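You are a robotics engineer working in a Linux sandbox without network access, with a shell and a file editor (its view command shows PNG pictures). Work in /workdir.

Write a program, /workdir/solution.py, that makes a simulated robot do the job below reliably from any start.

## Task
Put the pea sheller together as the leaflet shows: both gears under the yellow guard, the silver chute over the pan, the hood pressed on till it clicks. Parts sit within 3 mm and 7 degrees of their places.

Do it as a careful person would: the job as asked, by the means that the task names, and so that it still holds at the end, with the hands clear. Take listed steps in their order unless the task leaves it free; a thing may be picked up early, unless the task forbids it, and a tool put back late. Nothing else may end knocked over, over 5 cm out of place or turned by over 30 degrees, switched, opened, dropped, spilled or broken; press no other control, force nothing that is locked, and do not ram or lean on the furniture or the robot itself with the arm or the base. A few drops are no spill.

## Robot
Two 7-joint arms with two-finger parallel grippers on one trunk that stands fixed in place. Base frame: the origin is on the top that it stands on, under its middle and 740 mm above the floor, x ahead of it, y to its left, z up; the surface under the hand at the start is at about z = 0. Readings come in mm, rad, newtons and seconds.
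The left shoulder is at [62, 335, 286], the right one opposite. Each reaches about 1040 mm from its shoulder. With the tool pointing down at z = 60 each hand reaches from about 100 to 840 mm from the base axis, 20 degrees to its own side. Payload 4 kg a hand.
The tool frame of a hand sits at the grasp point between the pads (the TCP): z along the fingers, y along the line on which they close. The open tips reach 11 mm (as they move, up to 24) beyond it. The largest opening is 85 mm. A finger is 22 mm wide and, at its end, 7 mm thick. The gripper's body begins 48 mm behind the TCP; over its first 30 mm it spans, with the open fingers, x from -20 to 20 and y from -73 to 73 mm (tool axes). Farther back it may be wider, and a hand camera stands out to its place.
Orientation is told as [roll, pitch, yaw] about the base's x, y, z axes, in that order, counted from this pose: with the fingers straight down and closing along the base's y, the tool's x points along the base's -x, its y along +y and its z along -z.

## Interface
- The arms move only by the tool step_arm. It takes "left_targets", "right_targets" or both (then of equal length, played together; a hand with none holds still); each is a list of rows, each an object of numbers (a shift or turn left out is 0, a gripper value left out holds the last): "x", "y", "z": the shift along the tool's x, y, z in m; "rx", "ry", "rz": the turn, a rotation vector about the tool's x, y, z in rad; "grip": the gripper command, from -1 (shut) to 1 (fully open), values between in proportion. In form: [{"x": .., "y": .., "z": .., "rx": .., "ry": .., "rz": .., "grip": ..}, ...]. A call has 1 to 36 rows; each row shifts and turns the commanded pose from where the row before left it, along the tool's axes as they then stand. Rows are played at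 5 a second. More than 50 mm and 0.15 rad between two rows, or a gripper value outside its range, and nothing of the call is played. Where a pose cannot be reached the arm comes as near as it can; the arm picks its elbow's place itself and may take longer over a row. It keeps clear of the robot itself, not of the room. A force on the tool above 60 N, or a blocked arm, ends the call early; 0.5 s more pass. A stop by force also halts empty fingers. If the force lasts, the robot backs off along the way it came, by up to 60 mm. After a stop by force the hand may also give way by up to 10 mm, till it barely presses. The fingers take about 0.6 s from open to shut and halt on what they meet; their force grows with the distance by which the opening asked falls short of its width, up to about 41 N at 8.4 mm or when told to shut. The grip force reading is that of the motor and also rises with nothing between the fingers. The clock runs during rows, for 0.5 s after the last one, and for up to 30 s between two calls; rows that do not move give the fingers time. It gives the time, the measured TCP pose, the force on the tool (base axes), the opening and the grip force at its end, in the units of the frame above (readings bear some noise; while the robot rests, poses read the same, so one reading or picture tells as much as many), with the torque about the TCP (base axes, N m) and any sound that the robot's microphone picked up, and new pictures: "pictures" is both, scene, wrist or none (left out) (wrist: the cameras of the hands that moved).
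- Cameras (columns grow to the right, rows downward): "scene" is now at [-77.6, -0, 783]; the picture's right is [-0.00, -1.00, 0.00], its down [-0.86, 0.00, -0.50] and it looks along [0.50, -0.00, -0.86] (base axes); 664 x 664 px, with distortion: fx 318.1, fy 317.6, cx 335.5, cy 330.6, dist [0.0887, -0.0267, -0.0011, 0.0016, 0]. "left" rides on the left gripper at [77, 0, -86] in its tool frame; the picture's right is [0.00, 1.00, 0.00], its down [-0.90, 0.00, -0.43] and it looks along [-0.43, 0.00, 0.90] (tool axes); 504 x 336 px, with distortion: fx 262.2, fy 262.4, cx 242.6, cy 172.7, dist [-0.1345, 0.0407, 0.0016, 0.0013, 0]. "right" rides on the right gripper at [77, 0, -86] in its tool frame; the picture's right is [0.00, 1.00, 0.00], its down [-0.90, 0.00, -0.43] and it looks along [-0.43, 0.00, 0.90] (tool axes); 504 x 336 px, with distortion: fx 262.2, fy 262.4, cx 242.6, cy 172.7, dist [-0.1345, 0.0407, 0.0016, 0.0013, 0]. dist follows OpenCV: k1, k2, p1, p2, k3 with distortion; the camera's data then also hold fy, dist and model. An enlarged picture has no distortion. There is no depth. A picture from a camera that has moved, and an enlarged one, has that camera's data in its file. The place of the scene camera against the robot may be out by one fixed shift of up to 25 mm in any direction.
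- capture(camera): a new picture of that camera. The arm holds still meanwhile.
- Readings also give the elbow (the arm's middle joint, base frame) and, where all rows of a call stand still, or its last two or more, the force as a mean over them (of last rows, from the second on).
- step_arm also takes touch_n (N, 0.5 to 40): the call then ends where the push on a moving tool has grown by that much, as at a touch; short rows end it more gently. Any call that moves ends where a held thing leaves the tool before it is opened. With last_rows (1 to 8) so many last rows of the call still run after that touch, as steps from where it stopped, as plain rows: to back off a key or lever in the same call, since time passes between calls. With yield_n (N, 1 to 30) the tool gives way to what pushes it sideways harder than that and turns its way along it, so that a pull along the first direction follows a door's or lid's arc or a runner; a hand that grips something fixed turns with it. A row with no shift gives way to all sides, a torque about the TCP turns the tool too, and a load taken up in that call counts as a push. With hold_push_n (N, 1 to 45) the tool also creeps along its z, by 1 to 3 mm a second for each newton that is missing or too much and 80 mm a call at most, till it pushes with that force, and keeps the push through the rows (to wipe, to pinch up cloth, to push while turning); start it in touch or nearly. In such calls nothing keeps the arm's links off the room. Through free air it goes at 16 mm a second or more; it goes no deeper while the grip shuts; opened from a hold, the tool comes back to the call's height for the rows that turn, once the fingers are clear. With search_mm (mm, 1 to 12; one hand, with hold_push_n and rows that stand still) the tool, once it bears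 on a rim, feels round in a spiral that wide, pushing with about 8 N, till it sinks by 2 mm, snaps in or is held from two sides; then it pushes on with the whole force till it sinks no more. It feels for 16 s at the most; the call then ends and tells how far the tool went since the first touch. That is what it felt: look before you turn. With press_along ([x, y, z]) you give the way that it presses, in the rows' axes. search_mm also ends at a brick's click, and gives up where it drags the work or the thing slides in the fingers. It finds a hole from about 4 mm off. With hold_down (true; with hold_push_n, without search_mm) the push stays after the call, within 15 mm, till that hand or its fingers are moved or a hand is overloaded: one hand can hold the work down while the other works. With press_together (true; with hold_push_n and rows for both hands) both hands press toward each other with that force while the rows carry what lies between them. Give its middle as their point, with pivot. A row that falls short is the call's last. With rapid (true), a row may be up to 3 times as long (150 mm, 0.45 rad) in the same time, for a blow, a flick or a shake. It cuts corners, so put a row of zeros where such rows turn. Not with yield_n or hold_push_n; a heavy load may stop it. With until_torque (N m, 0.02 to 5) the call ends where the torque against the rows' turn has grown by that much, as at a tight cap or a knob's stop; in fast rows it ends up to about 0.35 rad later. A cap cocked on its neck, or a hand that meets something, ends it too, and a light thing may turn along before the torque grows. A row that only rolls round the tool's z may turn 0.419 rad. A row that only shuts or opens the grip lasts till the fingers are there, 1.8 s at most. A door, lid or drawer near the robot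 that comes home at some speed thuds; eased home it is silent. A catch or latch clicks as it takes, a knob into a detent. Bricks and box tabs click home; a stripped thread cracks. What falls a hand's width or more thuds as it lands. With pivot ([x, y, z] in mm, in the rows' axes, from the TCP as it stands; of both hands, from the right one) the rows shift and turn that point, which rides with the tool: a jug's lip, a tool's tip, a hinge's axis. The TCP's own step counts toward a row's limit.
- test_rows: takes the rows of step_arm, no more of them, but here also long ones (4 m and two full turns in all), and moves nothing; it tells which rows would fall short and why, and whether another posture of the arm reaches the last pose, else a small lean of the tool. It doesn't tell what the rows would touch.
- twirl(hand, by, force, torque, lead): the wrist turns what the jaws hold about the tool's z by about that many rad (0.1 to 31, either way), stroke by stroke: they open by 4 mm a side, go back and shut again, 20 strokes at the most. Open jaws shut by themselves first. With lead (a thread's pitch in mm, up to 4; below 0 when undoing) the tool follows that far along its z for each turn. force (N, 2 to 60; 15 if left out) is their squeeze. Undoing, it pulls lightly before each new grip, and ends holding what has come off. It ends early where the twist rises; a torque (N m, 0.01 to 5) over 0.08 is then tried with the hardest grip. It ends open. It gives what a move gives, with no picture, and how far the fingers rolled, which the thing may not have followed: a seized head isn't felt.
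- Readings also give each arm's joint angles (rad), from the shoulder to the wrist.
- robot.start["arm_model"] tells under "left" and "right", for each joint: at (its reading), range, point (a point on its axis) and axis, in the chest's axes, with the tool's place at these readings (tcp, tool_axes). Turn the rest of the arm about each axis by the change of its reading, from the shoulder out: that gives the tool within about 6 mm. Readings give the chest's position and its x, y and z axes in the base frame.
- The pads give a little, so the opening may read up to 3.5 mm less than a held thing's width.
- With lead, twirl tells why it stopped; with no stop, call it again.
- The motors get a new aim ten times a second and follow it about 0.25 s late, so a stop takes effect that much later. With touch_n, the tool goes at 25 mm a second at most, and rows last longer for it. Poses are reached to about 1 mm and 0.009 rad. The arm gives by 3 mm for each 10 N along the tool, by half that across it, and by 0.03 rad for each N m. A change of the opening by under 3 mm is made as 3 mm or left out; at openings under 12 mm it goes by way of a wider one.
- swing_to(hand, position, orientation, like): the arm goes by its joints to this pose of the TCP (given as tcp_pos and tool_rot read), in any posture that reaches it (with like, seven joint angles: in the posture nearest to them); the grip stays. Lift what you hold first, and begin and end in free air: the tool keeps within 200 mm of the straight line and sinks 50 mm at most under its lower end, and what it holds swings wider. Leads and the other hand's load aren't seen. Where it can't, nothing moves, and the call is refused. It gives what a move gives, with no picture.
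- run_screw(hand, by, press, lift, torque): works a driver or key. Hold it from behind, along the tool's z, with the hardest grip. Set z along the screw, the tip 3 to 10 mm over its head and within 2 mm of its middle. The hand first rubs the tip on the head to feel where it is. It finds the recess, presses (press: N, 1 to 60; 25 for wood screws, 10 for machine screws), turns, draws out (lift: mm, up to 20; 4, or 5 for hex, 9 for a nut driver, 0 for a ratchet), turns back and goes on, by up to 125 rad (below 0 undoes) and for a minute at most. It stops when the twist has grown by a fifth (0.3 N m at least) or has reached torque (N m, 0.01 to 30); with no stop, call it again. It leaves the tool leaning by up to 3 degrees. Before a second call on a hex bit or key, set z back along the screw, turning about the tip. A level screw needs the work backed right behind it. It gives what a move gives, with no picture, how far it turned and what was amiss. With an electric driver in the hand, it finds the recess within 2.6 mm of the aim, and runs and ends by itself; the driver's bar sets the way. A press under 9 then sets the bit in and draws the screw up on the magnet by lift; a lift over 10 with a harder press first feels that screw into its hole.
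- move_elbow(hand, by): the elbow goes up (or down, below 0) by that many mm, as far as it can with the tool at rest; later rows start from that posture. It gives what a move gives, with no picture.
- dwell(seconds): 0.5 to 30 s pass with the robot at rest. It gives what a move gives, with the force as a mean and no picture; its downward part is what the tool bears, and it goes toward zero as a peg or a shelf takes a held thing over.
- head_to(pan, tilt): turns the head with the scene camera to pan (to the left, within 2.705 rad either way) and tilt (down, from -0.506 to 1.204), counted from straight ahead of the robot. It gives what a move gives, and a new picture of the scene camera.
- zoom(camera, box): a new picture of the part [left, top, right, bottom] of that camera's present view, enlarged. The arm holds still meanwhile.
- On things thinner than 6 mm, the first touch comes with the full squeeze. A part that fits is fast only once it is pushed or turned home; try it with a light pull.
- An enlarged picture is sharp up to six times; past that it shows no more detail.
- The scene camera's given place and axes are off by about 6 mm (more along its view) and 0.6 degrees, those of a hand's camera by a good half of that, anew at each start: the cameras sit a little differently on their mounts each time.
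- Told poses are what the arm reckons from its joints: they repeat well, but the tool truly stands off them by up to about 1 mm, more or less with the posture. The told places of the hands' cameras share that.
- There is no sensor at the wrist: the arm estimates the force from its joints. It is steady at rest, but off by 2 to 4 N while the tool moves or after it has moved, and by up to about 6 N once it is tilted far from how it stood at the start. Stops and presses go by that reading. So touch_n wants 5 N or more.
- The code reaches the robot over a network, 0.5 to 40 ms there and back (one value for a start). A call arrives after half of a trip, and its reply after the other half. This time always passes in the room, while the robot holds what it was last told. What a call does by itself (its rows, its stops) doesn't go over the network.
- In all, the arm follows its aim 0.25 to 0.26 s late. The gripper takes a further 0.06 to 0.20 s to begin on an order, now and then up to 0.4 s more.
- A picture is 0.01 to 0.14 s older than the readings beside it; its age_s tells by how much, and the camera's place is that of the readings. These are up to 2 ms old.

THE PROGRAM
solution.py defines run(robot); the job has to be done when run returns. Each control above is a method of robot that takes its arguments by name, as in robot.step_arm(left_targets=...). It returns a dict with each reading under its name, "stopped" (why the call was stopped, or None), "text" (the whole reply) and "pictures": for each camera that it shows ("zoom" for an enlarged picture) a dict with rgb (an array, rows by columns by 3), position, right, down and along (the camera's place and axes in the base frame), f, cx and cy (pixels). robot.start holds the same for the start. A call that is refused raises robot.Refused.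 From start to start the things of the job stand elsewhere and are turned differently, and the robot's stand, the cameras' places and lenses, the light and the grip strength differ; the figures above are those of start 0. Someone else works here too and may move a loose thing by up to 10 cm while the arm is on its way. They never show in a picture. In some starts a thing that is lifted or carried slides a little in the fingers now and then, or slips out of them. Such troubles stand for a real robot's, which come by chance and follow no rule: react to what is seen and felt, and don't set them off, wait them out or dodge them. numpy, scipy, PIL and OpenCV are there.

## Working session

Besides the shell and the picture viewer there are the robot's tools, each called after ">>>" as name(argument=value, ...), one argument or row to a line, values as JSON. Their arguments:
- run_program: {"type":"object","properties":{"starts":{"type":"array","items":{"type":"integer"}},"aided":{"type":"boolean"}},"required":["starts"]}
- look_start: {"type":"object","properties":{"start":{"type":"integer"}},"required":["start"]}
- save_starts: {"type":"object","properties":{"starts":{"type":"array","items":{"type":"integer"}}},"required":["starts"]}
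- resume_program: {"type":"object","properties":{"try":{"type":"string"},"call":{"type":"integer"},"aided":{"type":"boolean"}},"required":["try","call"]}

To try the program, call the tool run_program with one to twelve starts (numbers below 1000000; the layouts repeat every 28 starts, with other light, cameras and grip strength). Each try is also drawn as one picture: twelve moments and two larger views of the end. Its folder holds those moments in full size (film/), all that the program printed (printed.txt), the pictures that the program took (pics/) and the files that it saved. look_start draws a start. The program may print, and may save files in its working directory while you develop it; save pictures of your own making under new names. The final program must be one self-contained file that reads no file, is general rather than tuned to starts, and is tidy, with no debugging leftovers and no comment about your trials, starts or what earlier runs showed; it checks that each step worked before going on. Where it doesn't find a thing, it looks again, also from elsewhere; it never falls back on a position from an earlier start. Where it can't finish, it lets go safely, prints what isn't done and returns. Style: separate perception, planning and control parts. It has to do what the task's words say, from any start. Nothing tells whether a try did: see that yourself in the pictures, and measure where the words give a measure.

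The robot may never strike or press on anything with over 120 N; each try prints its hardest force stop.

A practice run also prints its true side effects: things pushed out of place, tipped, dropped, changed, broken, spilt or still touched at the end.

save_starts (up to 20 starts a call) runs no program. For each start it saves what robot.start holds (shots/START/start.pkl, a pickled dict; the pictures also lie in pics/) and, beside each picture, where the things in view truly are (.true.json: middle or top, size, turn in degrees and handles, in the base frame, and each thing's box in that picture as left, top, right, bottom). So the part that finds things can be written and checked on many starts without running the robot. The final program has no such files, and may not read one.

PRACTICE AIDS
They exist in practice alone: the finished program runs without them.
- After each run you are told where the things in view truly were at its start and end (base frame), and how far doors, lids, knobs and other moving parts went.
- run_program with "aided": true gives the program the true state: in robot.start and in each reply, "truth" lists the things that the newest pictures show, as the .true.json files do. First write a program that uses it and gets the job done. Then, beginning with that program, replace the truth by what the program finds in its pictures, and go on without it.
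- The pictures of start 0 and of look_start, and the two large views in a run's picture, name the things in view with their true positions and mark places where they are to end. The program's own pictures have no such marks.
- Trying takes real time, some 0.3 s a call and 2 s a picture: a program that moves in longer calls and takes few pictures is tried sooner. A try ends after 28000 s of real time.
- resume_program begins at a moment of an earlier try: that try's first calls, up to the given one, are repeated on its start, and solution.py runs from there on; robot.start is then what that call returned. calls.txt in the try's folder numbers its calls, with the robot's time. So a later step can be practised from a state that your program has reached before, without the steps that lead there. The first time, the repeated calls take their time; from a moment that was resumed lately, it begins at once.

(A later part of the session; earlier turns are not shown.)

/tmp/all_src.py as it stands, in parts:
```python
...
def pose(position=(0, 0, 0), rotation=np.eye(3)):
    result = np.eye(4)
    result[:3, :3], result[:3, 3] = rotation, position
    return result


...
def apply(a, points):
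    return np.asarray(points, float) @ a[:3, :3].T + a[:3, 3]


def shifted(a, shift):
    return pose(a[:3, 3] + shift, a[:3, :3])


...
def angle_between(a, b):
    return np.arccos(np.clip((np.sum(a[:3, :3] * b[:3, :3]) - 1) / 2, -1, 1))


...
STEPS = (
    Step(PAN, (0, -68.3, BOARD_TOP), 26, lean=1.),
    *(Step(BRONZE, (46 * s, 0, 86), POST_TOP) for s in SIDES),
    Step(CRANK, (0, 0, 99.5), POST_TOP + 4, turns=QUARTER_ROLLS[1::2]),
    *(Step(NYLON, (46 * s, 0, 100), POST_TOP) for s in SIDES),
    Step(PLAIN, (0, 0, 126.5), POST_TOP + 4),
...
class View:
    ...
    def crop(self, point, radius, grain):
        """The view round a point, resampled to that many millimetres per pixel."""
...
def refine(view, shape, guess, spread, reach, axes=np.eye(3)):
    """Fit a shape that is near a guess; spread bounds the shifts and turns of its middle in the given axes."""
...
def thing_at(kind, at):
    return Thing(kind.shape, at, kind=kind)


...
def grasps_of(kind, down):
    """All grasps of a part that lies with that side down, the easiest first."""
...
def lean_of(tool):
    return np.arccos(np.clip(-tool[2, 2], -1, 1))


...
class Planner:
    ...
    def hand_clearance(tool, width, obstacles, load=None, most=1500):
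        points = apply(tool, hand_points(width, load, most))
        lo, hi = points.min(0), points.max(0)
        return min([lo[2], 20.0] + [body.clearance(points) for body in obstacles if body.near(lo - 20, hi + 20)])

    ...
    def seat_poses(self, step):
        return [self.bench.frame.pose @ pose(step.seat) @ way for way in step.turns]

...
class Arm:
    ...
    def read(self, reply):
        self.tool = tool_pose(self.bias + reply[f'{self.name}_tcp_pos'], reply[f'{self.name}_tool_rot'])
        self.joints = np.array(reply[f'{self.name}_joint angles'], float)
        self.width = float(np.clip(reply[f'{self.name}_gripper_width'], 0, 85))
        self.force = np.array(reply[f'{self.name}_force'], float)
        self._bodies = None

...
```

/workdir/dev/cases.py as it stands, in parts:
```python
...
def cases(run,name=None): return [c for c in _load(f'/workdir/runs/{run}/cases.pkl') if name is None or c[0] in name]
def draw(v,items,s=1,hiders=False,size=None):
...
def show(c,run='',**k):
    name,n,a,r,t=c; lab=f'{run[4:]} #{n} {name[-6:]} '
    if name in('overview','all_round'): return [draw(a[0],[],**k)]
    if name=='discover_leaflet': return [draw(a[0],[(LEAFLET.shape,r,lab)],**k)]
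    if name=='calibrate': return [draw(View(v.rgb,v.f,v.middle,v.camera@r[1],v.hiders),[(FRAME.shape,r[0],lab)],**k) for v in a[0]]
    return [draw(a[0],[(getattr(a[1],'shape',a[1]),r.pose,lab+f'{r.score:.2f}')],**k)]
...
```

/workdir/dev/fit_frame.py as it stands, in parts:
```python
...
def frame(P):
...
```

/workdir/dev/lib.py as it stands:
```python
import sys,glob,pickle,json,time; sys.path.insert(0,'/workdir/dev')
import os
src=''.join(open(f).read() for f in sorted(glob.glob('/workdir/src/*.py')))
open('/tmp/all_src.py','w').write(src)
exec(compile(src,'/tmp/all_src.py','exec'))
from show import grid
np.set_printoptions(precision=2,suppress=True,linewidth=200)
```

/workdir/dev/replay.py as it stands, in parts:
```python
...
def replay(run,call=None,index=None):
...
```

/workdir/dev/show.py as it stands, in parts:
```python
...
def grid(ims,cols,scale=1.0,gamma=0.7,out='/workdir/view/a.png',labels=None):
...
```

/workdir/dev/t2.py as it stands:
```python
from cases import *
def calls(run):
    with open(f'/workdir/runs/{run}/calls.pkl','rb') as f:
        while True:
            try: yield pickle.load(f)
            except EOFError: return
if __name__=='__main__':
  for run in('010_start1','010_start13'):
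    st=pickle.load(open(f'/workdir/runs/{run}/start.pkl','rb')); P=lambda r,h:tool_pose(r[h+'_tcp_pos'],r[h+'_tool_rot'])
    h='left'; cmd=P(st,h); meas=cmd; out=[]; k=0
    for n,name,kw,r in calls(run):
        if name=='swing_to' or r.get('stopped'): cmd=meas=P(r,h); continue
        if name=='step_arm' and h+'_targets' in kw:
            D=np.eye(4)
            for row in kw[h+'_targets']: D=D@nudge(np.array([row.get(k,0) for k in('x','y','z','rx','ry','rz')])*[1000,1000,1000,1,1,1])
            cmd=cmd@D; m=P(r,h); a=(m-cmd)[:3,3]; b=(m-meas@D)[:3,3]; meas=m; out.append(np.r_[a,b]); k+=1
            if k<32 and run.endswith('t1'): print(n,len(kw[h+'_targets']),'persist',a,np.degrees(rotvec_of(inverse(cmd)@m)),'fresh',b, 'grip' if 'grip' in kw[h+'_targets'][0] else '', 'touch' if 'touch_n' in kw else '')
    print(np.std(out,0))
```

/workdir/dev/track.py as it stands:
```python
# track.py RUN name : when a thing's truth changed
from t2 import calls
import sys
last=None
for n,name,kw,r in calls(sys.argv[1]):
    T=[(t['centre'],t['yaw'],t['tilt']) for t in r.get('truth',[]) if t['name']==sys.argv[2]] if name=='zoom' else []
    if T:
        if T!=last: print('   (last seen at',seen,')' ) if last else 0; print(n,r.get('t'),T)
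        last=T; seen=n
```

View /workdir/view/a.png

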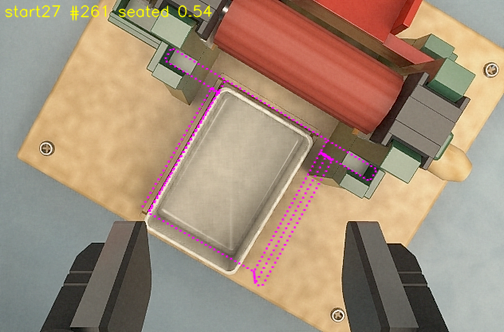

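```bash
cd /workdir/dev && awk '/==== 1 /{f=1} /==== 2 /{f=0} f' ../runs/015_start68/log.txt | cut -c1-200 | head -40; python - <<'E'
from cases import *
c=[c for c in cases('015_start68',['overview']) if c[1]>60][0]; v=c[2][0]
ims=[draw(v.crop(np.array([490,-60,40.]),170,.6),[],size=560)]
c=[c for c in cases('015_start68',['locate_seated','locate_held']) if 75<c[1]<100][0]
ims+=show(c,size=560)
grid(ims,2,1,gamma=1)
E
python track.py 015_start68 'bronze bearing' | head -30
```

```text
  78.8 #57  fit ==== 1 bronze bearing
  82.7 #60     travel right True to [ 566.83 -206.89  117.2 ] off [ 0.17 -0.35 -0.2 ] 0.2 w 40.9
  82.7 #61     locate_near bronze bearing 0.92 shown 1.00 at [ 569.05 -208.27    7.  ] err [ 0.05 -1.27  0.  ] yaw 0.2 tilt 0.0/0 moved 2.6
  82.7 #62  pick right bronze bearing final=True pinch 0 lean 0 skew 0.0 open 41
  84.0 #63     travel right True to [ 569.05 -208.27  102.2 ] off [-0.05 -0.07  0.3 ] 0.3 w 40.9
  87.7 #64     feel True off [ 0.05  0.23 -0.4 ] F [-1.  -0.1 -2.6]
  90.1 #66     travel right True to [ 569.1  -207.94   51.9 ] off [ 0.2  0.3 -0.1] 0.1 w 18.8
  90.1 #66     pick width 18.8/18.9 q [ 0.32  0.79  0.14  1.55 -0.14  0.81  1.61]
  92.4 #68     STOP stopped in row 9 (right hand): the held thing left the tool; the commanded pose is now the measured one [('right_force', [1.1, 0.7, -2.3])]
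  92.4 #68     EXTRA {'stopped in row 9 (right hand)': 'the held thing left the tool; the commanded pose is now the measured one'}
  92.4 #68     travel right False to [444.2  -29.89 188.47] off [ 44.1  -62.34  10.73] 3.2 w 10.1
  92.4 #68  PRINT Setback: the bronze bearing slipped out of the fingers.
  92.4 #68  recover 
  92.4 #68  survey 
  95.1 #70     travel right True to [ 482.01 -286.14  522.05] off [-0.81 -0.6   0.45] 0.2 w 10.1
  95.1 #74     overview None
  95.1 #74     locate_near frame 0.76 shown 0.89 at [490.18 -55.22  73.63]  moved 0.1
  95.1 #74     discover_leaflet [775.77 306.59  -0.02] 0.05 
  95.1 #74     discover missing {}
  95.1 #74     discover missing {} bronze bearing [ 667. -344.    7.] err [-4.7   0.67  0.  ] yaw 0.9 tilt 0.0/0;
 103.3 #77     travel left True to [407.17 168.68 117.2 ] off [ 1.03  0.82 -0.8 ] 0.4 w 40.9
 103.3 #78     locate_near bronze bearing 0.96 shown 1.00 at [405.78 167.47   7.  ] err [-0.22  0.47  0.  ] yaw 0.2 tilt 0.0/0 moved 1.8
 103.3 #79  pick left bronze bearing final=True pinch 0 lean 0 skew 0.0 open 41
 104.5 #80     travel left True to [405.78 167.47 102.2 ] off [ 1.12  1.13 -0.9 ] 0.4 w 40.9
 108.0 #81     feel True off [ 2.22  1.03 -0.9 ] F [-1.  -0.9 -0.3]
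 110.5 #83     travel left True to [407.9 168.5  51.4] off [-0.7  0.   0.9] 0.0 w 18.8
 110.5 #83     pick width 18.8/18.9 q [ 0.18  0.62 -0.36  2.05  0.42  0.54  1.81]
 114.2 #85     travel left True to [444.2  -29.89 188.47] off [-0.8   1.19  1.23] 0.4 w 18.8
 114.2 #86     locate_held bronze bearing 0.93 shown 0.82 at [443.19 -31.92 171.14] err [ 0.19 -0.92  0.14] yaw -0.5 tilt 1.0/1 slid [ 3.22  0.2  -1.63] [-0.14  0.68  0.13]
 114.2 #86     refine frame 0.85 [-0.52 -0.49  0.2 ] [ 0.    0.02 -0.01]
 116.2 #87     travel left True to [444.35 -26.98 176.88] off [-0.36  1.16  0.52] 0.3 w 18.8
 120.5 #88     feel True off [-0.16 -0.74  1.32] F [-1.3  0.   3.5]
 120.5 #88  release 
 123.9 #90     travel left True to [444.49 -27.52 207.3 ] off [-0.3 -0.9 -0.1] 0.0 w 27.2
 123.9 #91     locate_seated bronze bearing 0.92 shown 0.49 at [444.16 -30.14  93.37] err [ 0.16 -0.14  0.37] yaw -0.6 tilt 0.4/0 off [-0.05 -0.26  0.11]
5 None [([569.0, -207.0, 7.0], -171.0, 0), ([406.0, 167.0, 7.0], -62.0, 0)]
   (last seen at 61 )
71 None [([672.0, -345.0, 7.0], -119.0, 0), ([406.0, 167.0, 7.0], -62.0, 0)]
   (last seen at 78 )
86 None [([672.0, -345.0, 7.0], -119.0, 0), ([443.0, -31.0, 171.0], 0.0, 1)]
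   (last seen at 86 )
91 None [([672.0, -345.0, 7.0], -119.0, 0), ([444.0, -30.0, 93.0], 0.0, 0)]
   (last seen at 97 )
105 None [([537.0, -31.0, 168.0], -180.0, 0), ([444.0, -30.0, 93.0], 0.0, 0)]
   (last seen at 105 )
110 None [([536.0, -30.0, 93.0], -180.0, 0), ([444.0, -30.0, 93.0], 0.0, 0)]
   (last seen at 138 )
143 None [([536.0, -30.0, 93.0], 180.0, 0), ([444.0, -30.0, 93.0], 0.0, 0)]
   (last seen at 143 )
147 None [([536.0, -30.0, 93.0], -180.0, 0), ([444.0, -30.0, 93.0], 0.0, 0)]
```

View /workdir/view/a.png

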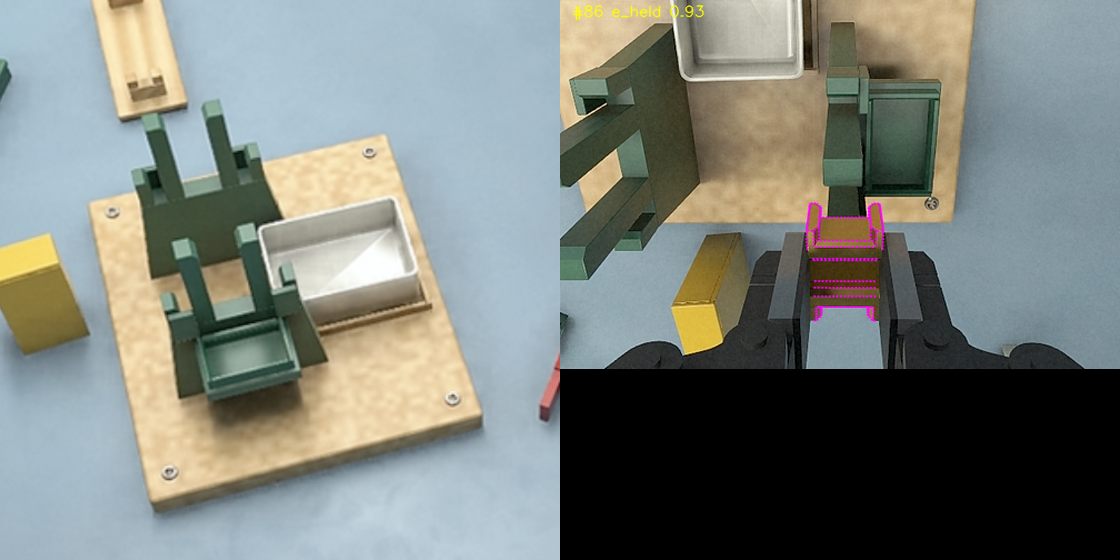

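```bash
cd /workdir/dev && cat t2.py | head -20; cat > slips.py <<'E'
from t2 import calls
import sys,glob,os,re,numpy as np
for d in sorted(glob.glob('/workdir/runs/'+(sys.argv[1] if len(sys.argv)>1 else '0')+'*')):
    if not os.path.exists(d+'/calls.pkl') or not os.path.exists(d+'/log.txt'): continue
    run=os.path.basename(d); L=open(d+'/log.txt').read(); 
    S=[(int(m[1]),m[2]) for m in re.finditer(r'#(\d+)\s+PRINT Setback: the (.*) slipped',L)]
    if not S: continue
    C=list(calls(run))
    for n,name in S:
        name='roller hood' if name=='hood' else name
        c=[c for c in C if c[0]<=n and c[1]=='step_arm'][-1]; h='left' if 'left_targets' in c[2] else 'right'
        before=[[t for t in x[3].get('truth',[]) if t['name']==name] for x in C if x[0]<n and x[1]=='zoom']; known=[t['centre'] for b in before for t in b]
        after=[t for x in C if n<x[0]<n+22 and x[1]=='zoom' for t in x[3].get('truth',[]) if t['name']==name and t['centre'] not in known]
        print(run,n,name,'hand',np.round(c[3][h+'_tcp_pos']),'->',(after[0]['centre'],after[0]['tilt']) if after else '?')
E
python slips.py
```

```text
from cases import *
def calls(run):
    with open(f'/workdir/runs/{run}/calls.pkl','rb') as f:
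        while True:
            try: yield pickle.load(f)
            except EOFError: return
if __name__=='__main__':
  for run in('010_start1','010_start13'):
    st=pickle.load(open(f'/workdir/runs/{run}/start.pkl','rb')); P=lambda r,h:tool_pose(r[h+'_tcp_pos'],r[h+'_tool_rot'])
    h='left'; cmd=P(st,h); meas=cmd; out=[]; k=0
    for n,name,kw,r in calls(run):
        if name=='swing_to' or r.get('stopped'): cmd=meas=P(r,h); continue
        if name=='step_arm' and h+'_targets' in kw:
            D=np.eye(4)
            for row in kw[h+'_targets']: D=D@nudge(np.array([row.get(k,0) for k in('x','y','z','rx','ry','rz')])*[1000,1000,1000,1,1,1])
            cmd=cmd@D; m=P(r,h); a=(m-cmd)[:3,3]; b=(m-meas@D)[:3,3]; meas=m; out.append(np.r_[a,b]); k+=1
            if k<32 and run.endswith('t1'): print(n,len(kw[h+'_targets']),'persist',a,np.degrees(rotvec_of(inverse(cmd)@m)),'fresh',b, 'grip' if 'grip' in kw[h+'_targets'][0] else '', 'touch' if 'touch_n' in kw else '')
    print(np.std(out,0))
010_start13 125 bronze bearing hand [ 48. -98. 163.] -> ([49.0, -99.0, 7.0], 0)
010_start13 180 nylon bearing hand [312.  18. 211.] -> ([198.0, 71.0, 13.0], 0)
011_start13 208 hull chute hand [445. 156.  53.] -> ([441.0, 158.0, 18.0], 0)
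011_start21 315 roller hood hand [946.  77. 217.] -> ([988.0, 63.0, 16.0], 0)
014_start12 52 pea pan hand [ 577. -276.  207.] -> ([588.0, -289.0, 17.0], 0)
014_start20 112 crank roller hand [  78. -115.   54.] -> ?
014_start22 84 bronze bearing hand [309.  49.  52.] -> ([309.0, 47.0, 7.0], 0)
014_start22 137 crank roller hand [ 739. -153.  165.] -> ([748.0, -134.0, 11.0], 86)
014_start22 303 gear guard hand [296. -39. 249.] -> ([266.0, -136.0, 12.0], 90)
015_start26 117 crank roller hand [748. -36. 136.] -> ([802.0, -59.0, 11.0], 86)
015_start26 336 roller hood hand [ 661. -172.  196.] -> ([664.0, -167.0, 16.0], 0)
015_start27 252 feed chute hand [335. 119. 208.] -> ([236.0, 196.0, 29.0], 112)
015_start60 69 bronze bearing hand [ 326. -147.  200.] -> ([330.0, -132.0, 10.0], 90)
015_start62 50 pea pan hand [ 497. -290.   59.] -> ([498.0, -289.0, 17.0], 0)
015_start62 281 gear guard hand [296. -68. 245.] -> ([95.0, 20.0, 21.0], 90)
015_start68 68 bronze bearing hand [489. -92. 199.] -> ([672.0, -345.0, 7.0], 0)
015_start68 228 pressure block hand [534. 145.  58.] -> ([533.0, 145.0, 10.0], 0)
015_start71 52 pea pan hand [ 687. -196.  187.] -> ([690.0, -195.0, 17.0], 0)
015_start71 86 bronze bearing hand [436. -33. 199.] -> ([392.0, -41.0, 25.0], 0)
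015_start71 156 bronze bearing hand [317. -40.  53.] -> ([314.0, -37.0, 7.0], 0)
015_start71 295 plain roller hand [672. 100. 200.] -> ([689.0, 106.0, 13.0], 21)
015_start73 69 bronze bearing hand [462. 116. 199.] -> ([465.0, 118.0, 7.0], 0)
015_start78 71 bronze bearing hand [310.  49. 197.] -> ([324.0, 100.0, 10.0], 90)
```

```bash
cd /workdir/dev && python - <<'E'
from t2 import calls
import numpy as np
for n,name,kw,r in calls('015_start27'):
    if n in (270,271,272,275,278): print(n,name,kw if n in(271,272) else '',r['text'][:420].replace('\n',' | '),r['left_joint angles'],r['left_elbow'],'\n')
E
python track.py 015_start24 'nylon bearing' | head -8;  python track.py 015_start26 'bronze bearing' | head -5; python track.py 015_start63 'bronze bearing' | head -5
awk '/==== 6 /{f=1} /==== 7 /{f=0} f' ../runs/015_start65/log.txt | cut -c1-200 | head -16; awk '/==== 8 /{f=1} /==== 9 /{f=0} f' ../runs/015_start76/log.txt | cut -c1-200 | head -32
```

```text
270 step_arm  t: 403.9 | left_tcp_pos: [472.2, 64.5, 74.7] | left_tool_rot: [-0.002, 0.19, 1.848] | left_force: [0.0, -0.9, 0.6] | left_ft_torque: [0.07, 0.24, -0.17] | left_gripper_width: 63.6 | left_grip_force: 0.1 | left_joint angles: [0.354, 0.651, -0.192, 1.822, -0.035, 0.543, 0.822] | left_elbow: [300.0, 247.1, 621.0] | right_tcp_pos: [482.0, -286.3, 522.2] | right_tool_rot: [0.29, 0.004, -1.47] | right_force: [0.2, 0.9, 0.8] | right_ft_torque: [-0 [0.354, 0.651, -0.192, 1.822, -0.035, 0.543, 0.822] [300.0, 247.1, 621.0] 

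271 step_arm {'left_targets': [{'grip': -0.15999999999999992}]} t: 405.5 | left_tcp_pos: [472.1, 64.5, 75.7] | left_tool_rot: [-0.004, 0.19, 1.848] | left_force: [0.1, -0.9, 0.2] | left_mean force: [0.23, -0.98, 0.3] | left_ft_torque: [0.2, 0.23, -0.31] | left_gripper_width: 42.0 | left_grip_force: 46.7 | left_joint angles: [0.354, 0.649, -0.192, 1.822, -0.035, 0.545, 0.82] | left_elbow: [300.0, 247.0, 621.9] | right_tcp_pos: [482.0, -286.3, 522.2] | right_tool_rot: [0.29, 0.004, -1.47] | right_force: [ [0.354, 0.649, -0.192, 1.822, -0.035, 0.545, 0.82] [300.0, 247.0, 621.9] 

272 step_arm {'left_targets': [{'x': 0.0017713546469014716, 'y': 0.0002966106910681674, 'z': -0.008248475736327641, 'rx': 0.0011185211241134406, 'ry': -0.0005615730215411672, 'rz': 0.000594926306541076}, {'x': 0.0017668955580251123, 'y': 0.0002863313580574527, 'z': -0.008249795245966113, 'rx': 0.001118521124113442, 'ry': -0.0005615730215412212, 'rz': 0.0005949263065410909}, {'x': 0.001762429616985898, 'y': 0.00027605321184665855, 'z': -0.008251100752586964, 'rx': 0.001118521124113445, 'ry': -0.0005615730215412195, 'rz': 0.0005949263065410601}, {'x': 0.0, 'y': 0.0, 'z': 0.0, 'rx': -9.312294560463039e-20, 'ry': -1.073362511111645e-17, 'rz': 1.7249923162929762e-18}]} t: 406.8 | left_tcp_pos: [471.2, 65.6, 91.6] | left_tool_rot: [-0.005, 0.178, 1.852] | left_force: [3.7, -1.6, -17.4] | left_ft_torque: [0.44, 0.16, -0.33] | left_gripper_width: 42.0 | left_grip_force: 46.1 | left_joint angles: [0.367, 0.618, -0.183, 1.806, -0.026, 0.595, 0.801] | left_elbow: [287.9, 247.9, 629.9] | right_tcp_pos: [482.1, -286.2, 522.0] | right_tool_rot: [0.29, 0.004, -1.47] | right_force: [0.2, 1.1, 0.8] | right_ft_torque: [0.367, 0.618, -0.183, 1.806, -0.026, 0.595, 0.801] [287.9, 247.9, 629.9] 

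275 step_arm  t: 408.0 | left_tcp_pos: [454.3, 100.8, 109.9] | left_tool_rot: [0.008, 0.206, 2.095] | left_force: [-0.3, -1.3, -1.0] | left_ft_torque: [0.19, 0.18, -0.24] | left_gripper_width: 42.0 | left_grip_force: 47.2 | left_joint angles: [0.333, 0.511, -0.145, 1.941, -0.101, 0.531, 0.677] | left_elbow: [255.1, 267.9, 652.9] | right_tcp_pos: [482.0, -286.2, 522.1] | right_tool_rot: [0.29, 0.004, -1.47] | right_force: [0.2, 0.7, 0.7] | right_ft_torque [0.333, 0.511, -0.145, 1.941, -0.101, 0.531, 0.677] [255.1, 267.9, 652.9] 

278 step_arm  t: 409.0 | left_tcp_pos: [453.1, 102.4, 99.8] | left_tool_rot: [0.0, 0.19, 2.091] | left_force: [-0.1, -0.8, 0.1] | left_ft_torque: [0.21, 0.23, -0.18] | left_gripper_width: 42.0 | left_grip_force: 46.7 | left_joint angles: [0.358, 0.529, -0.127, 1.948, -0.086, 0.511, 0.658] | left_elbow: [260.1, 260.9, 648.9] | right_tcp_pos: [482.0, -286.3, 522.2] | right_tool_rot: [0.29, 0.004, -1.47] | right_force: [0.3, 0.8, 0.6] | right_ft_torque: [-0 [0.358, 0.529, -0.127, 1.948, -0.086, 0.511, 0.658] [260.1, 260.9, 648.9] 

6 None [([165.0, -229.0, 13.0], -83.0, 0), ([293.0, -7.0, 13.0], -159.0, 0)]
   (last seen at 134 )
143 None [([165.0, -229.0, 13.0], -83.0, 0), ([346.0, 47.0, 13.0], -158.0, 0)]
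   (last seen at 149 )
157 None [([165.0, -229.0, 13.0], -83.0, 0), ([443.0, -30.0, 175.0], -180.0, 0)]
   (last seen at 157 )
162 None [([165.0, -229.0, 13.0], -83.0, 0), ([444.0, -30.0, 113.0], 180.0, 0)]
   (last seen at 166 )
5 None [([536.0, -198.0, 7.0], -134.0, 0), ([319.0, 8.0, 7.0], 75.0, 0)]
   (last seen at 61 )
70 None [([455.0, -228.0, 7.0], -142.0, 0), ([319.0, 8.0, 7.0], 75.0, 0)]
   (last seen at 76 )
84 None [([446.0, -29.0, 168.0], 180.0, 0), ([319.0, 8.0, 7.0], 75.0, 0)]
6 None [([353.0, 21.0, 7.0], 75.0, 0), ([237.0, 30.0, 7.0], 88.0, 0)]
   (last seen at 62 )
71 None [([353.0, 21.0, 7.0], 75.0, 0), ([192.0, -4.0, 7.0], 82.0, 0)]
   (last seen at 77 )
85 None [([319.0, -95.0, 167.0], 90.0, 0), ([192.0, -4.0, 7.0], 82.0, 0)]
 244.2 #152 fit ==== 6 plain roller
 244.2 #153    test: left hand would fall short: row 6, 7, 8, 9 (row 6: the arm would meet the other arm; short by 56.0 mm and 0.524 rad; another posture of the arm reache
 248.1 #155    travel right True to [ 481.78 -286.33  522.02] off [ 0.14  0.59 -1.12] 0.2 w 26.5
 252.6 #157    travel left True to [642.04  -4.54 123.9 ] off [ 0.81  0.13 -1.2 ] 0.3 w 34.4
 252.6 #158    locate_near plain roller 0.80 shown 1.00 at [641.16 -24.5   12.9 ] err [-0.84  0.5  -0.1 ] yaw 0.1 tilt 0.0/37 moved 2.1
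 252.6 #159 pick left plain roller final=True pinch 0 lean 11 skew 0.0 open 34
 254.5 #160    travel left True to [643.97   8.43 104.18] off [-0.11  0.55 -0.58] 0.2 w 34.4
 258.0 #161    feel True off [-0.4   0.71 -0.76] F [-0.5  2.   0.7]
 261.0 #163    travel left True to [642.95  -5.11  55.1 ] off [ 0.5  0.7 -0.8] 0.2 w 25.6
 261.0 #163    pick width 25.6/26 q [ 0.38  1.07 -0.15  0.95 -0.05  1.07  1.23]
 265.6 #165    travel left True to [462.5  -29.28 182.77] off [-0.15  0.17 -1.17] 0.2 w 25.6
 265.6 #166    locate_held plain roller 0.78 shown 0.87 at [482.29 -29.26 165.06] err [0.29 0.74 1.06] yaw -0.4 tilt 0.3/37 slid [ 1.44  0.24 -0.91] [-0.06 -0.07  0.31]
 265.6 #166    refine frame 0.80 [0.43 0.08 0.06] [ 0.03  0.01 -0.02]
 265.6 #166 PRINT Setback: the plain roller sits badly in the fingers.
 265.6 #166 recover 
 265.6 #166 put_back 
 467.5 #268 fit ==== 8 pressure block
 472.6 #271    travel right True to [256.23 330.58 123.45] off [ 0.26 -0.06  0.55] 0.2 w 41.2
 472.6 #272    locate_near pressure block 0.90 shown 1.00 at [275.83 334.65   9.95] err [-0.17  0.65 -0.05] yaw 0.4 tilt 0.0/0 moved 0.4
 472.6 #273 pick right pressure block final=True pinch 0 lean 11 skew 0.0 open 41
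 474.1 #274    travel right True to [258.62 331.19 108.73] off [0.78 0.23 0.77] 0.1 w 41.2
 477.8 #275    feel True off [ 0.95  0.01 -0.01] F [-1.7 -0.2  1.6]
 480.2 #277    travel right True to [273.7  334.22  60.9 ] off [0.1 0.2 0.6] 0.1 w 18.8
 480.2 #277    pick width 18.8/18.9 q [ 1.27  1.12 -0.18  0.81  0.37  1.16 -1.29]
 484.8 #279    travel right True to [ 266.39 -136.2   196.23] off [-0.99 -0.18 -0.73] 0.3 w 18.8
 484.8 #280    locate_held pressure block 0.79 shown 0.79 at [ 268.65 -135.97  170.75] err [0.65 0.03 0.75] yaw -0.1 tilt 8.8/0 slid [ 1.6  -0.36 -0.22] [ 0.1   8.81 -0.01]
 484.8 #280    refine frame 0.82 [0.23 0.23 0.32] [ 0.01 -0.06 -0.07]
 486.7 #282    travel right True to [ 270.21 -136.51  196.03] off [-1.07  0.37 -0.83] 0.4 w 18.8
 486.7 #283    locate_held pressure block 0.88 shown 0.80 at [ 267.38 -135.74  169.57] err [-0.62  0.26 -0.43] yaw -0.1 tilt 8.1/9 slid [-2.74 -0.02  0.46] [ 0.09 -8.33  0.06]
 486.7 #283    refine frame 0.78 [-0.17 -0.02  0.51] [ 0.03 -0.05 -0.07]
 488.7 #285    travel right True to [ 267.77 -136.46  196.7 ] off [-0.84 -0.27 -0.8 ] 0.3 w 18.8
 488.7 #286    locate_held pressure block 0.82 shown 0.90 at [ 269.33 -135.98  170.77] err [0.33 0.02 0.77] yaw -0.2 tilt 8.3/0 slid [ 2.   -0.4  -0.24] [-0.37  8.24 -0.07]
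 488.7 #286    refine frame 0.83 [0.26 0.09 0.39] [ 0.01 -0.04 -0.07]
 490.3 #288    travel right True to [ 270.9  -137.1   196.28] off [-0.44  0.07 -0.48] 0.2 w 18.8
 490.3 #289    locate_held pressure block 0.88 shown 0.78 at [ 268.14 -136.67  170.04] err [-0.86 -0.67  0.04] yaw -0.2 tilt 8.9/9 slid [-2.55  0.57  0.34] [ 0.1  -8.79  0.05]
 490.3 #289    refine frame 0.78 [-0.23 -0.34  0.46] [-0.01 -0.05 -0.05]
 492.1 #291    travel right True to [ 267.95 -136.45  196.89] off [-0.63 -0.03 -0.29] 0.3 w 18.8
 492.1 #292    locate_held pressure block 0.77 shown 0.80 at [ 270.06 -136.28  171.45] err [ 0.06 -0.28  0.45] yaw -0.2 tilt 4.1/0 slid [ 1.74 -0.06 -0.36] [0.11 3.91 0.04]
 492.1 #292    refine frame 0.82 [ 0.35 -0.01  0.36] [ 0.01 -0.04 -0.05]
 493.8 #294    travel right True to [ 268.71 -136.45  196.35] off [-0.37 -0.43 -0.65] 0.3 w 18.8
 493.8 #294 PRINT Setback: the pressure block won't keep still in the fingers.
 493.8 #294 recover 
 493.8 #294 put_back 
 493.8 #295 lay_down 
 496.7 #297    travel right True to [ 384.08 -145.24   60.23] off [-0.64 -1.13 -0.83] 0.3 w 18.8
 496.7 #298    locate_held pressure block 0.86 shown 0.81 at [ 383.84 -145.83   33.56] err [-1.16  0.17  0.56] yaw -0.3 tilt 4.0/4 slid [-1.24 -0.24  0.39] [-0.23 -3.91  0.06]
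 498.4 #299    travel right True to [ 382.82 -145.62   50.7 ] off [ 0.32 -0.25 -0.6 ] 0.1 w 18.8
 500.1 #300    feel True off [ 0.   -0.1   1.18] F [-0.7 -0.3  4.3]
```

```bash
cd /workdir/dev && python - <<'E'
from cases import *
ims=[]
for c in cases('015_start76',['locate_held']):
    if c[1] in (280,286):
        v,k,tool,grip=c[2]
        if c[1]==280: g0=grip
        near=refine(v,k.shape,tool@g0,(3, .4, 3, .015, .03, .015),2,tool[:3,:3]); print(near.score,c[3].score, np.degrees(angle_between(near.pose,tool@g0)))
        p=apply(c[3].pose,k.shape.middle); w=v.crop(p,26,.1)
        ims+=[draw(w,[],size=380),draw(w,[(k.shape,c[3].pose,'')],size=380),draw(w,[(k.shape,near.pose,'')],size=380)]
grid(ims[:3],3,1,gamma=1)
from replay import *
job=replay('015_start24',index=0); P=job.planner; b=job.bench; arm=job.arms[1]
for st in STEPS:
    k=st.kind; out={}
    for g in grasps_of(k,tuple(k.downs[0])):
        if angle_between(g.held,g.closing)>.01: continue
        for t in P.seat_poses(st):
            tool=shifted(t@g.held,Z*st.drop)
            if lean_of(tool)<st.lean:
                c=min(P.hand_clearance(shifted(tool,Z*up),g.pinch.width+sp,[b.frame,*b.seated]) for up,sp in ((0,0),(0,8),(12,8),(30,8)))
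                if c>.8: out.setdefault(round(g.cost,1),round(c,1))
    print(k.name,list(out.items())[:14]); b.seated.append(thing_at(k,b.frame.pose@pose(st.seat)@st.turns[0]))
E
```

```text
0.7876068816424979 0.7943039404934431 0.8617049531313457
0.8070804155001025 0.8232594887019842 1.3500505779790155
pea pan [(np.float64(0.0), np.float64(6.2)), (np.float64(0.2), np.float64(7.8)), (np.float64(0.4), np.float64(9.9)), (np.float64(0.5), np.float64(7.8)), (np.float64(0.6), np.float64(13.4)), (np.float64(0.7), np.float64(7.8)), (np.float64(0.8), np.float64(13.3)), (np.float64(0.9), np.float64(7.8)), (np.float64(1.0), np.float64(13.6)), (np.float64(1.2), np.float64(7.8)), (np.float64(1.3), np.float64(14.2)), (np.float64(1.4), np.float64(2.9)), (np.float64(1.5), np.float64(14.8)), (np.float64(1.6), np.float64(7.8))]
bronze bearing [(np.float64(0.0), np.float64(3.5)), (np.float64(0.2), np.float64(3.5)), (np.float64(0.4), np.float64(3.5)), (np.float64(0.6), np.float64(3.5)), (np.float64(0.7), np.float64(3.5)), (np.float64(0.9), np.float64(3.5)), (np.float64(1.0), np.float64(3.5)), (np.float64(1.3), np.float64(3.5))]
bronze bearing [(np.float64(0.0), np.float64(3.5)), (np.float64(0.2), np.float64(3.5)), (np.float64(0.4), np.float64(3.5)), (np.float64(0.6), np.float64(3.5)), (np.float64(0.7), np.float64(3.5)), (np.float64(0.9), np.float64(3.5)), (np.float64(1.0), np.float64(3.5)), (np.float64(1.3), np.float64(3.5))]
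crank roller [(np.float64(0.0), 20.0), (np.float64(0.2), np.float64(9.2)), (np.float64(0.4), 20.0), (np.float64(0.6), np.float64(9.8)), (np.float64(1.6), np.float64(4.4)), (np.float64(1.9), np.float64(4.4))]
nylon bearing [(np.float64(0.0), np.float64(2.9)), (np.float64(0.2), np.float64(3.5)), (np.float64(0.7), np.float64(2.8)), (np.float64(0.9), np.float64(3.3)), (np.float64(1.0), np.float64(2.6)), (np.float64(1.2), np.float64(2.7)), (np.float64(1.4), np.float64(3.5)), (np.float64(1.6), np.float64(3.5)), (np.float64(1.7), np.float64(3.5)), (np.float64(1.9), np.float64(3.5))]
nylon bearing [(np.float64(0.0), np.float64(2.9)), (np.float64(0.2), np.float64(3.5)), (np.float64(0.7), np.float64(2.8)), (np.float64(0.9), np.float64(3.3)), (np.float64(1.0), np.float64(2.6)), (np.float64(1.2), np.float64(2.7)), (np.float64(1.4), np.float64(3.5)), (np.float64(1.6), np.float64(3.5)), (np.float64(1.7), np.float64(3.5)), (np.float64(1.9), np.float64(3.5))]
plain roller [(np.float64(0.0), np.float64(10.1)), (np.float64(0.2), np.float64(10.1)), (np.float64(0.4), np.float64(13.8)), (np.float64(0.6), np.float64(14.5)), (np.float64(1.2), np.float64(1.6)), (np.float64(1.4), np.float64(6.7)), (np.float64(1.5), np.float64(1.6)), (np.float64(1.8), np.float64(11.4))]
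pressure block [(np.float64(0.0), np.float64(2.3)), (np.float64(0.2), np.float64(3.5)), (np.float64(0.7), np.float64(2.3)), (np.float64(0.9), np.float64(2.7)), (np.float64(1.0), np.float64(2.0)), (np.float64(1.2), np.float64(2.2)), (np.float64(1.4), np.float64(3.5)), (np.float64(1.6), np.float64(3.5)), (np.float64(1.7), np.float64(3.5)), (np.float64(1.9), np.float64(3.5)), (np.float64(2.9), np.float64(1.3))]
pressure block [(np.float64(0.0), np.float64(2.3)), (np.float64(0.2), np.float64(3.5)), (np.float64(0.7), np.float64(2.3)), (np.float64(0.9), np.float64(2.7)), (np.float64(1.0), np.float64(2.0)), (np.float64(1.2), np.float64(2.2)), (np.float64(1.4), np.float64(3.5)), (np.float64(1.6), np.float64(3.5)), (np.float64(1.7), np.float64(3.5)), (np.float64(1.9), np.float64(3.5)), (np.float64(2.9), np.float64(1.3))]
hull chute [(np.float64(0.0), np.float64(6.0)), (np.float64(0.2), np.float64(3.6)), (np.float64(0.4), np.float64(6.0)), (np.float64(0.6), np.float64(5.5)), (np.float64(1.0), np.float64(18.0)), (np.float64(1.3), np.float64(13.2)), (np.float64(1.4), np.float64(18.0)), (np.float64(1.6), np.float64(15.0))]
feed chute [(np.float64(0.0), np.float64(5.8)), (np.float64(0.2), np.float64(5.0)), (np.float64(0.4), np.float64(6.4)), (np.float64(0.6), np.float64(10.1)), (np.float64(1.0), np.float64(17.8)), (np.float64(1.3), np.float64(1.6)), (np.float64(1.4), np.float64(2.3)), (np.float64(1.6), np.float64(7.5))]
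gear guard [(np.float64(0.0), np.float64(6.7)), (np.float64(0.2), np.float64(4.9)), (np.float64(0.8), np.float64(9.1)), (np.float64(1.1), np.float64(9.1))]
hood [(np.float64(0.0), np.float64(18.7)), (np.float64(0.2), np.float64(18.7)), (np.float64(0.5), np.float64(18.7)), (np.float64(0.7), np.float64(18.7)), (np.float64(0.9), np.float64(15.6)), (np.float64(1.2), np.float64(15.0)), (np.float64(1.4), np.float64(18.0)), (np.float64(1.5), np.float64(10.8)), (np.float64(1.6), np.float64(18.7)), (np.float64(1.7), np.float64(10.8)), (np.float64(2.0), np.float64(10.8)), (np.float64(2.2), np.float64(10.8)), (np.float64(2.5), np.float64(17.7)), (np.float64(2.7), np.float64(17.7))]
```

View /workdir/view/a.png

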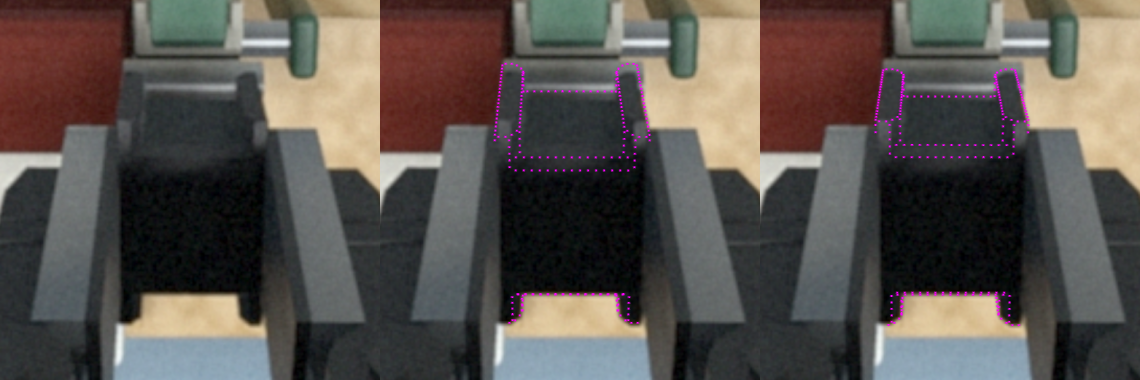

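```bash
cd /workdir && cat dev/ed.py dev/rerun.py dev/stress.py; python - <<'E'
import glob,re,collections
D=collections.defaultdict(list)
for f in glob.glob('runs/01[2345]*/log.txt'):
    for m in re.finditer(r'locate_seated (\D+) ([\d.]+) shown ([\d.]+) at .*? err \[(.*?)\]',open(f).read()):
        e=max(abs(float(x)) for x in m[4].split()); D[m[1],e<6].append(float(m[2]))
for k in sorted(D): v=sorted(D[k]); print(k,len(v),v[:6],v[len(v)//2])
E
```

```text
def sub(p,*pairs):
    p='/workdir/src/'+p if '/' not in p else p; s=open(p).read()
    for a,b in zip(pairs[::2],pairs[1::2]):
        assert s.count(a)==1,(p,a,s.count(a)); s=s.replace(a,b)
    open(p,'w').write(s)
def block(p,start,end,new):
    p='/workdir/src/'+p if '/' not in p else p; s=open(p).read(); assert s.count(start)==1,(start,s.count(start)); a=s.index(start); b=s.index(end,a+1) if end else len(s)
    open(p,'w').write(s[:a]+new+s[b:])
import sys; sys.path.insert(0,'/workdir/dev')
from stats import *
name=sys.argv[1]; D=collections.defaultdict(list); t0=time.time()
for run,c in load_all(sys.argv[2],[name]):
    k=c[2][1]
    if k is FRAME: continue
    a=list(c[2])
    if name=='locate_seated' and k is HOOD: a[2]=shifted(a[2],3.5*Z)
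    r=getattr(lib,name)(*a); t=truth_of(c,k,r.pose)
    if t is None: continue
    e=bcentre(k,r.pose)-t['centre']; tilt=np.degrees(np.arccos(np.clip(r.pose[2,2],-1,1))); dt=min(abs(tilt-t['tilt']),abs(180-tilt-t['tilt'])) if k not in(PLAIN,CRANK) else 0
    if name=='locate_seated': e=apply(r.pose,k.shape.middle)-apply(a[2],k.shape.middle)
    D[k.name].append((r.score,np.hypot(*e[:2]),e[2],dt))
    if np.hypot(*e[:2])>2.8 or abs(e[2])>2.5 or dt>3.5 or r.score<.55: print('  ',run[4:],c[1],k.name,'%.2f (was %.2f)'%(r.score,c[3].score),e,'tilt %.1f/%d'%(tilt,t['tilt']),'shown %.2f'%r.shown)
for k,v in D.items(): v=np.array(v); print(name,k,len(v),'score',np.percentile(v[:,0],[0,20,50]),'xy',np.nanpercentile(v[:,1],[50,90]),'z',np.nanpercentile(v[:,2],[10,50,90]),'tilt',np.nanpercentile(v[:,3],[50,90]))
print(time.time()-t0)
"""mock runs on shuffled layouts"""
from mock import *
import mock
from why import topview
def shuffle(job,seed,odd):
    rng=np.random.default_rng(seed); b=job.bench; fixed=[Body(HEAD_POST,np.eye(4))]+[a.foot for a in job.arms]; hull=ConvexHull(b._feet+[t.centre[:2] for t in b.loose if t.kind is not LEAFLET]+b.ground).equations
    for t in [t for t in b.loose if t.kind in PARTS]:
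        for _ in range(50):
            r,a=100*np.sqrt(rng.random()),rng.random()*6.3; c=t.centre[:2]+r*np.array([np.cos(a),np.sin(a)])
            down=t.kind.downs[rng.integers(len(t.kind.downs))] if rng.random()<odd or t.kind is CRANK else t.kind.downs[0]
            at=t.kind.resting(down,*c,rng.random()*6.3); pts=apply(at,feelers(t.shape,600)); me=Body(t.shape,at)
            if depth_within(hull,c[None])[0]>-25 and all(o.clearance(pts)>3 and me.clearance(apply(o.pose,feelers(o.shape,300)))>3 for o in b.bodies(t)+fixed) and not b.on_board(me.centre):
                t.pose=at; b._outlines={}; break
def make(seed,odd):
    n=seed%28; rob=Mock(n,real_state(n)[1]); j=Job(rob); install(j,rob,n,False); j.prepare(); shuffle(j,seed,odd); return rob,j
if __name__=='__main__':
  odd=float(sys.argv[2])
  for seed in eval(sys.argv[1]):
    t0=time.process_time(); out=[]; lib.print=lambda *a:out.append(' '.join(map(str,a))); rob,j=make(seed,odd); bad=[]
    for step in STEPS:
        t1=time.process_time()
        try: j.persist(6,j.attempt,step)
        except Stuck as e:
            th=j.bench.known(step.kind); th=th[0] if th else None
            bad.append(f"{step.kind.name}@{th.centre.round() if th else ''} d{[d is th.kind.down_of(th.pose)[0] for d in th.kind.downs].index(True) if th else ''}: {str(e)[:30]}")
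            if th:
                pickle.dump((seed,STEPS.index(step),topview(j,[th])),open(f'/tmp/stress_{seed}_{STEPS.index(step)}.pkl','wb')); f=open(f'/tmp/stress_{seed}_{STEPS.index(step)}.state','wb'); lib._P(f).dump(lib._plain((0,j.bench.frame,j.bench.loose,j.bench.seated,np.array(j.bench.ground)))); f.close()
                j.bench.loose.remove(th)
            for a in j.arms: a.load=None; j.rig.settle(a)
            j.bench.seated.append(thing_at(step.kind,j.bench.frame.pose@pose(step.seat)))
        except Exception: bad.append(traceback.format_exc()[-600:]); break
        if time.process_time()-t1>40: bad.append(f'slow {step.kind.name} {time.process_time()-t1:.0f}')
    print(seed,f'sim {rob.t:.0f} cpu {time.process_time()-t0:.0f} extra {len(j.log)-13}','|',*bad,'|',*dict.fromkeys(o[9:50] for o in out),flush=True)
('bronze bearing', False) 3 [0.16, 0.19, 0.2] 0.19
('bronze bearing', True) 40 [0.87, 0.89, 0.89, 0.9, 0.9, 0.9] 0.93
('crank roller', True) 17 [0.57, 0.58, 0.61, 0.62, 0.66, 0.68] 0.71
('feed chute', False) 1 [0.54] 0.54
('feed chute', True) 13 [0.76, 0.77, 0.81, 0.81, 0.81, 0.81] 0.84
('gear guard', False) 1 [0.1] 0.1
('gear guard', True) 13 [0.71, 0.83, 0.84, 0.87, 0.88, 0.88] 0.9
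('hood', True) 13 [0.69, 0.72, 0.72, 0.74, 0.74, 0.75] 0.75
('hull chute', True) 14 [0.84, 0.85, 0.86, 0.87, 0.87, 0.87] 0.89
('nylon bearing', True) 34 [0.86, 0.88, 0.89, 0.89, 0.9, 0.9] 0.91
('pea pan', True) 22 [0.74, 0.79, 0.8, 0.84, 0.85, 0.85] 0.87
('plain roller', True) 14 [0.65, 0.68, 0.69, 0.69, 0.69, 0.69] 0.7
('pressure block', True) 28 [0.87, 0.89, 0.89, 0.89, 0.89, 0.9] 0.92
```

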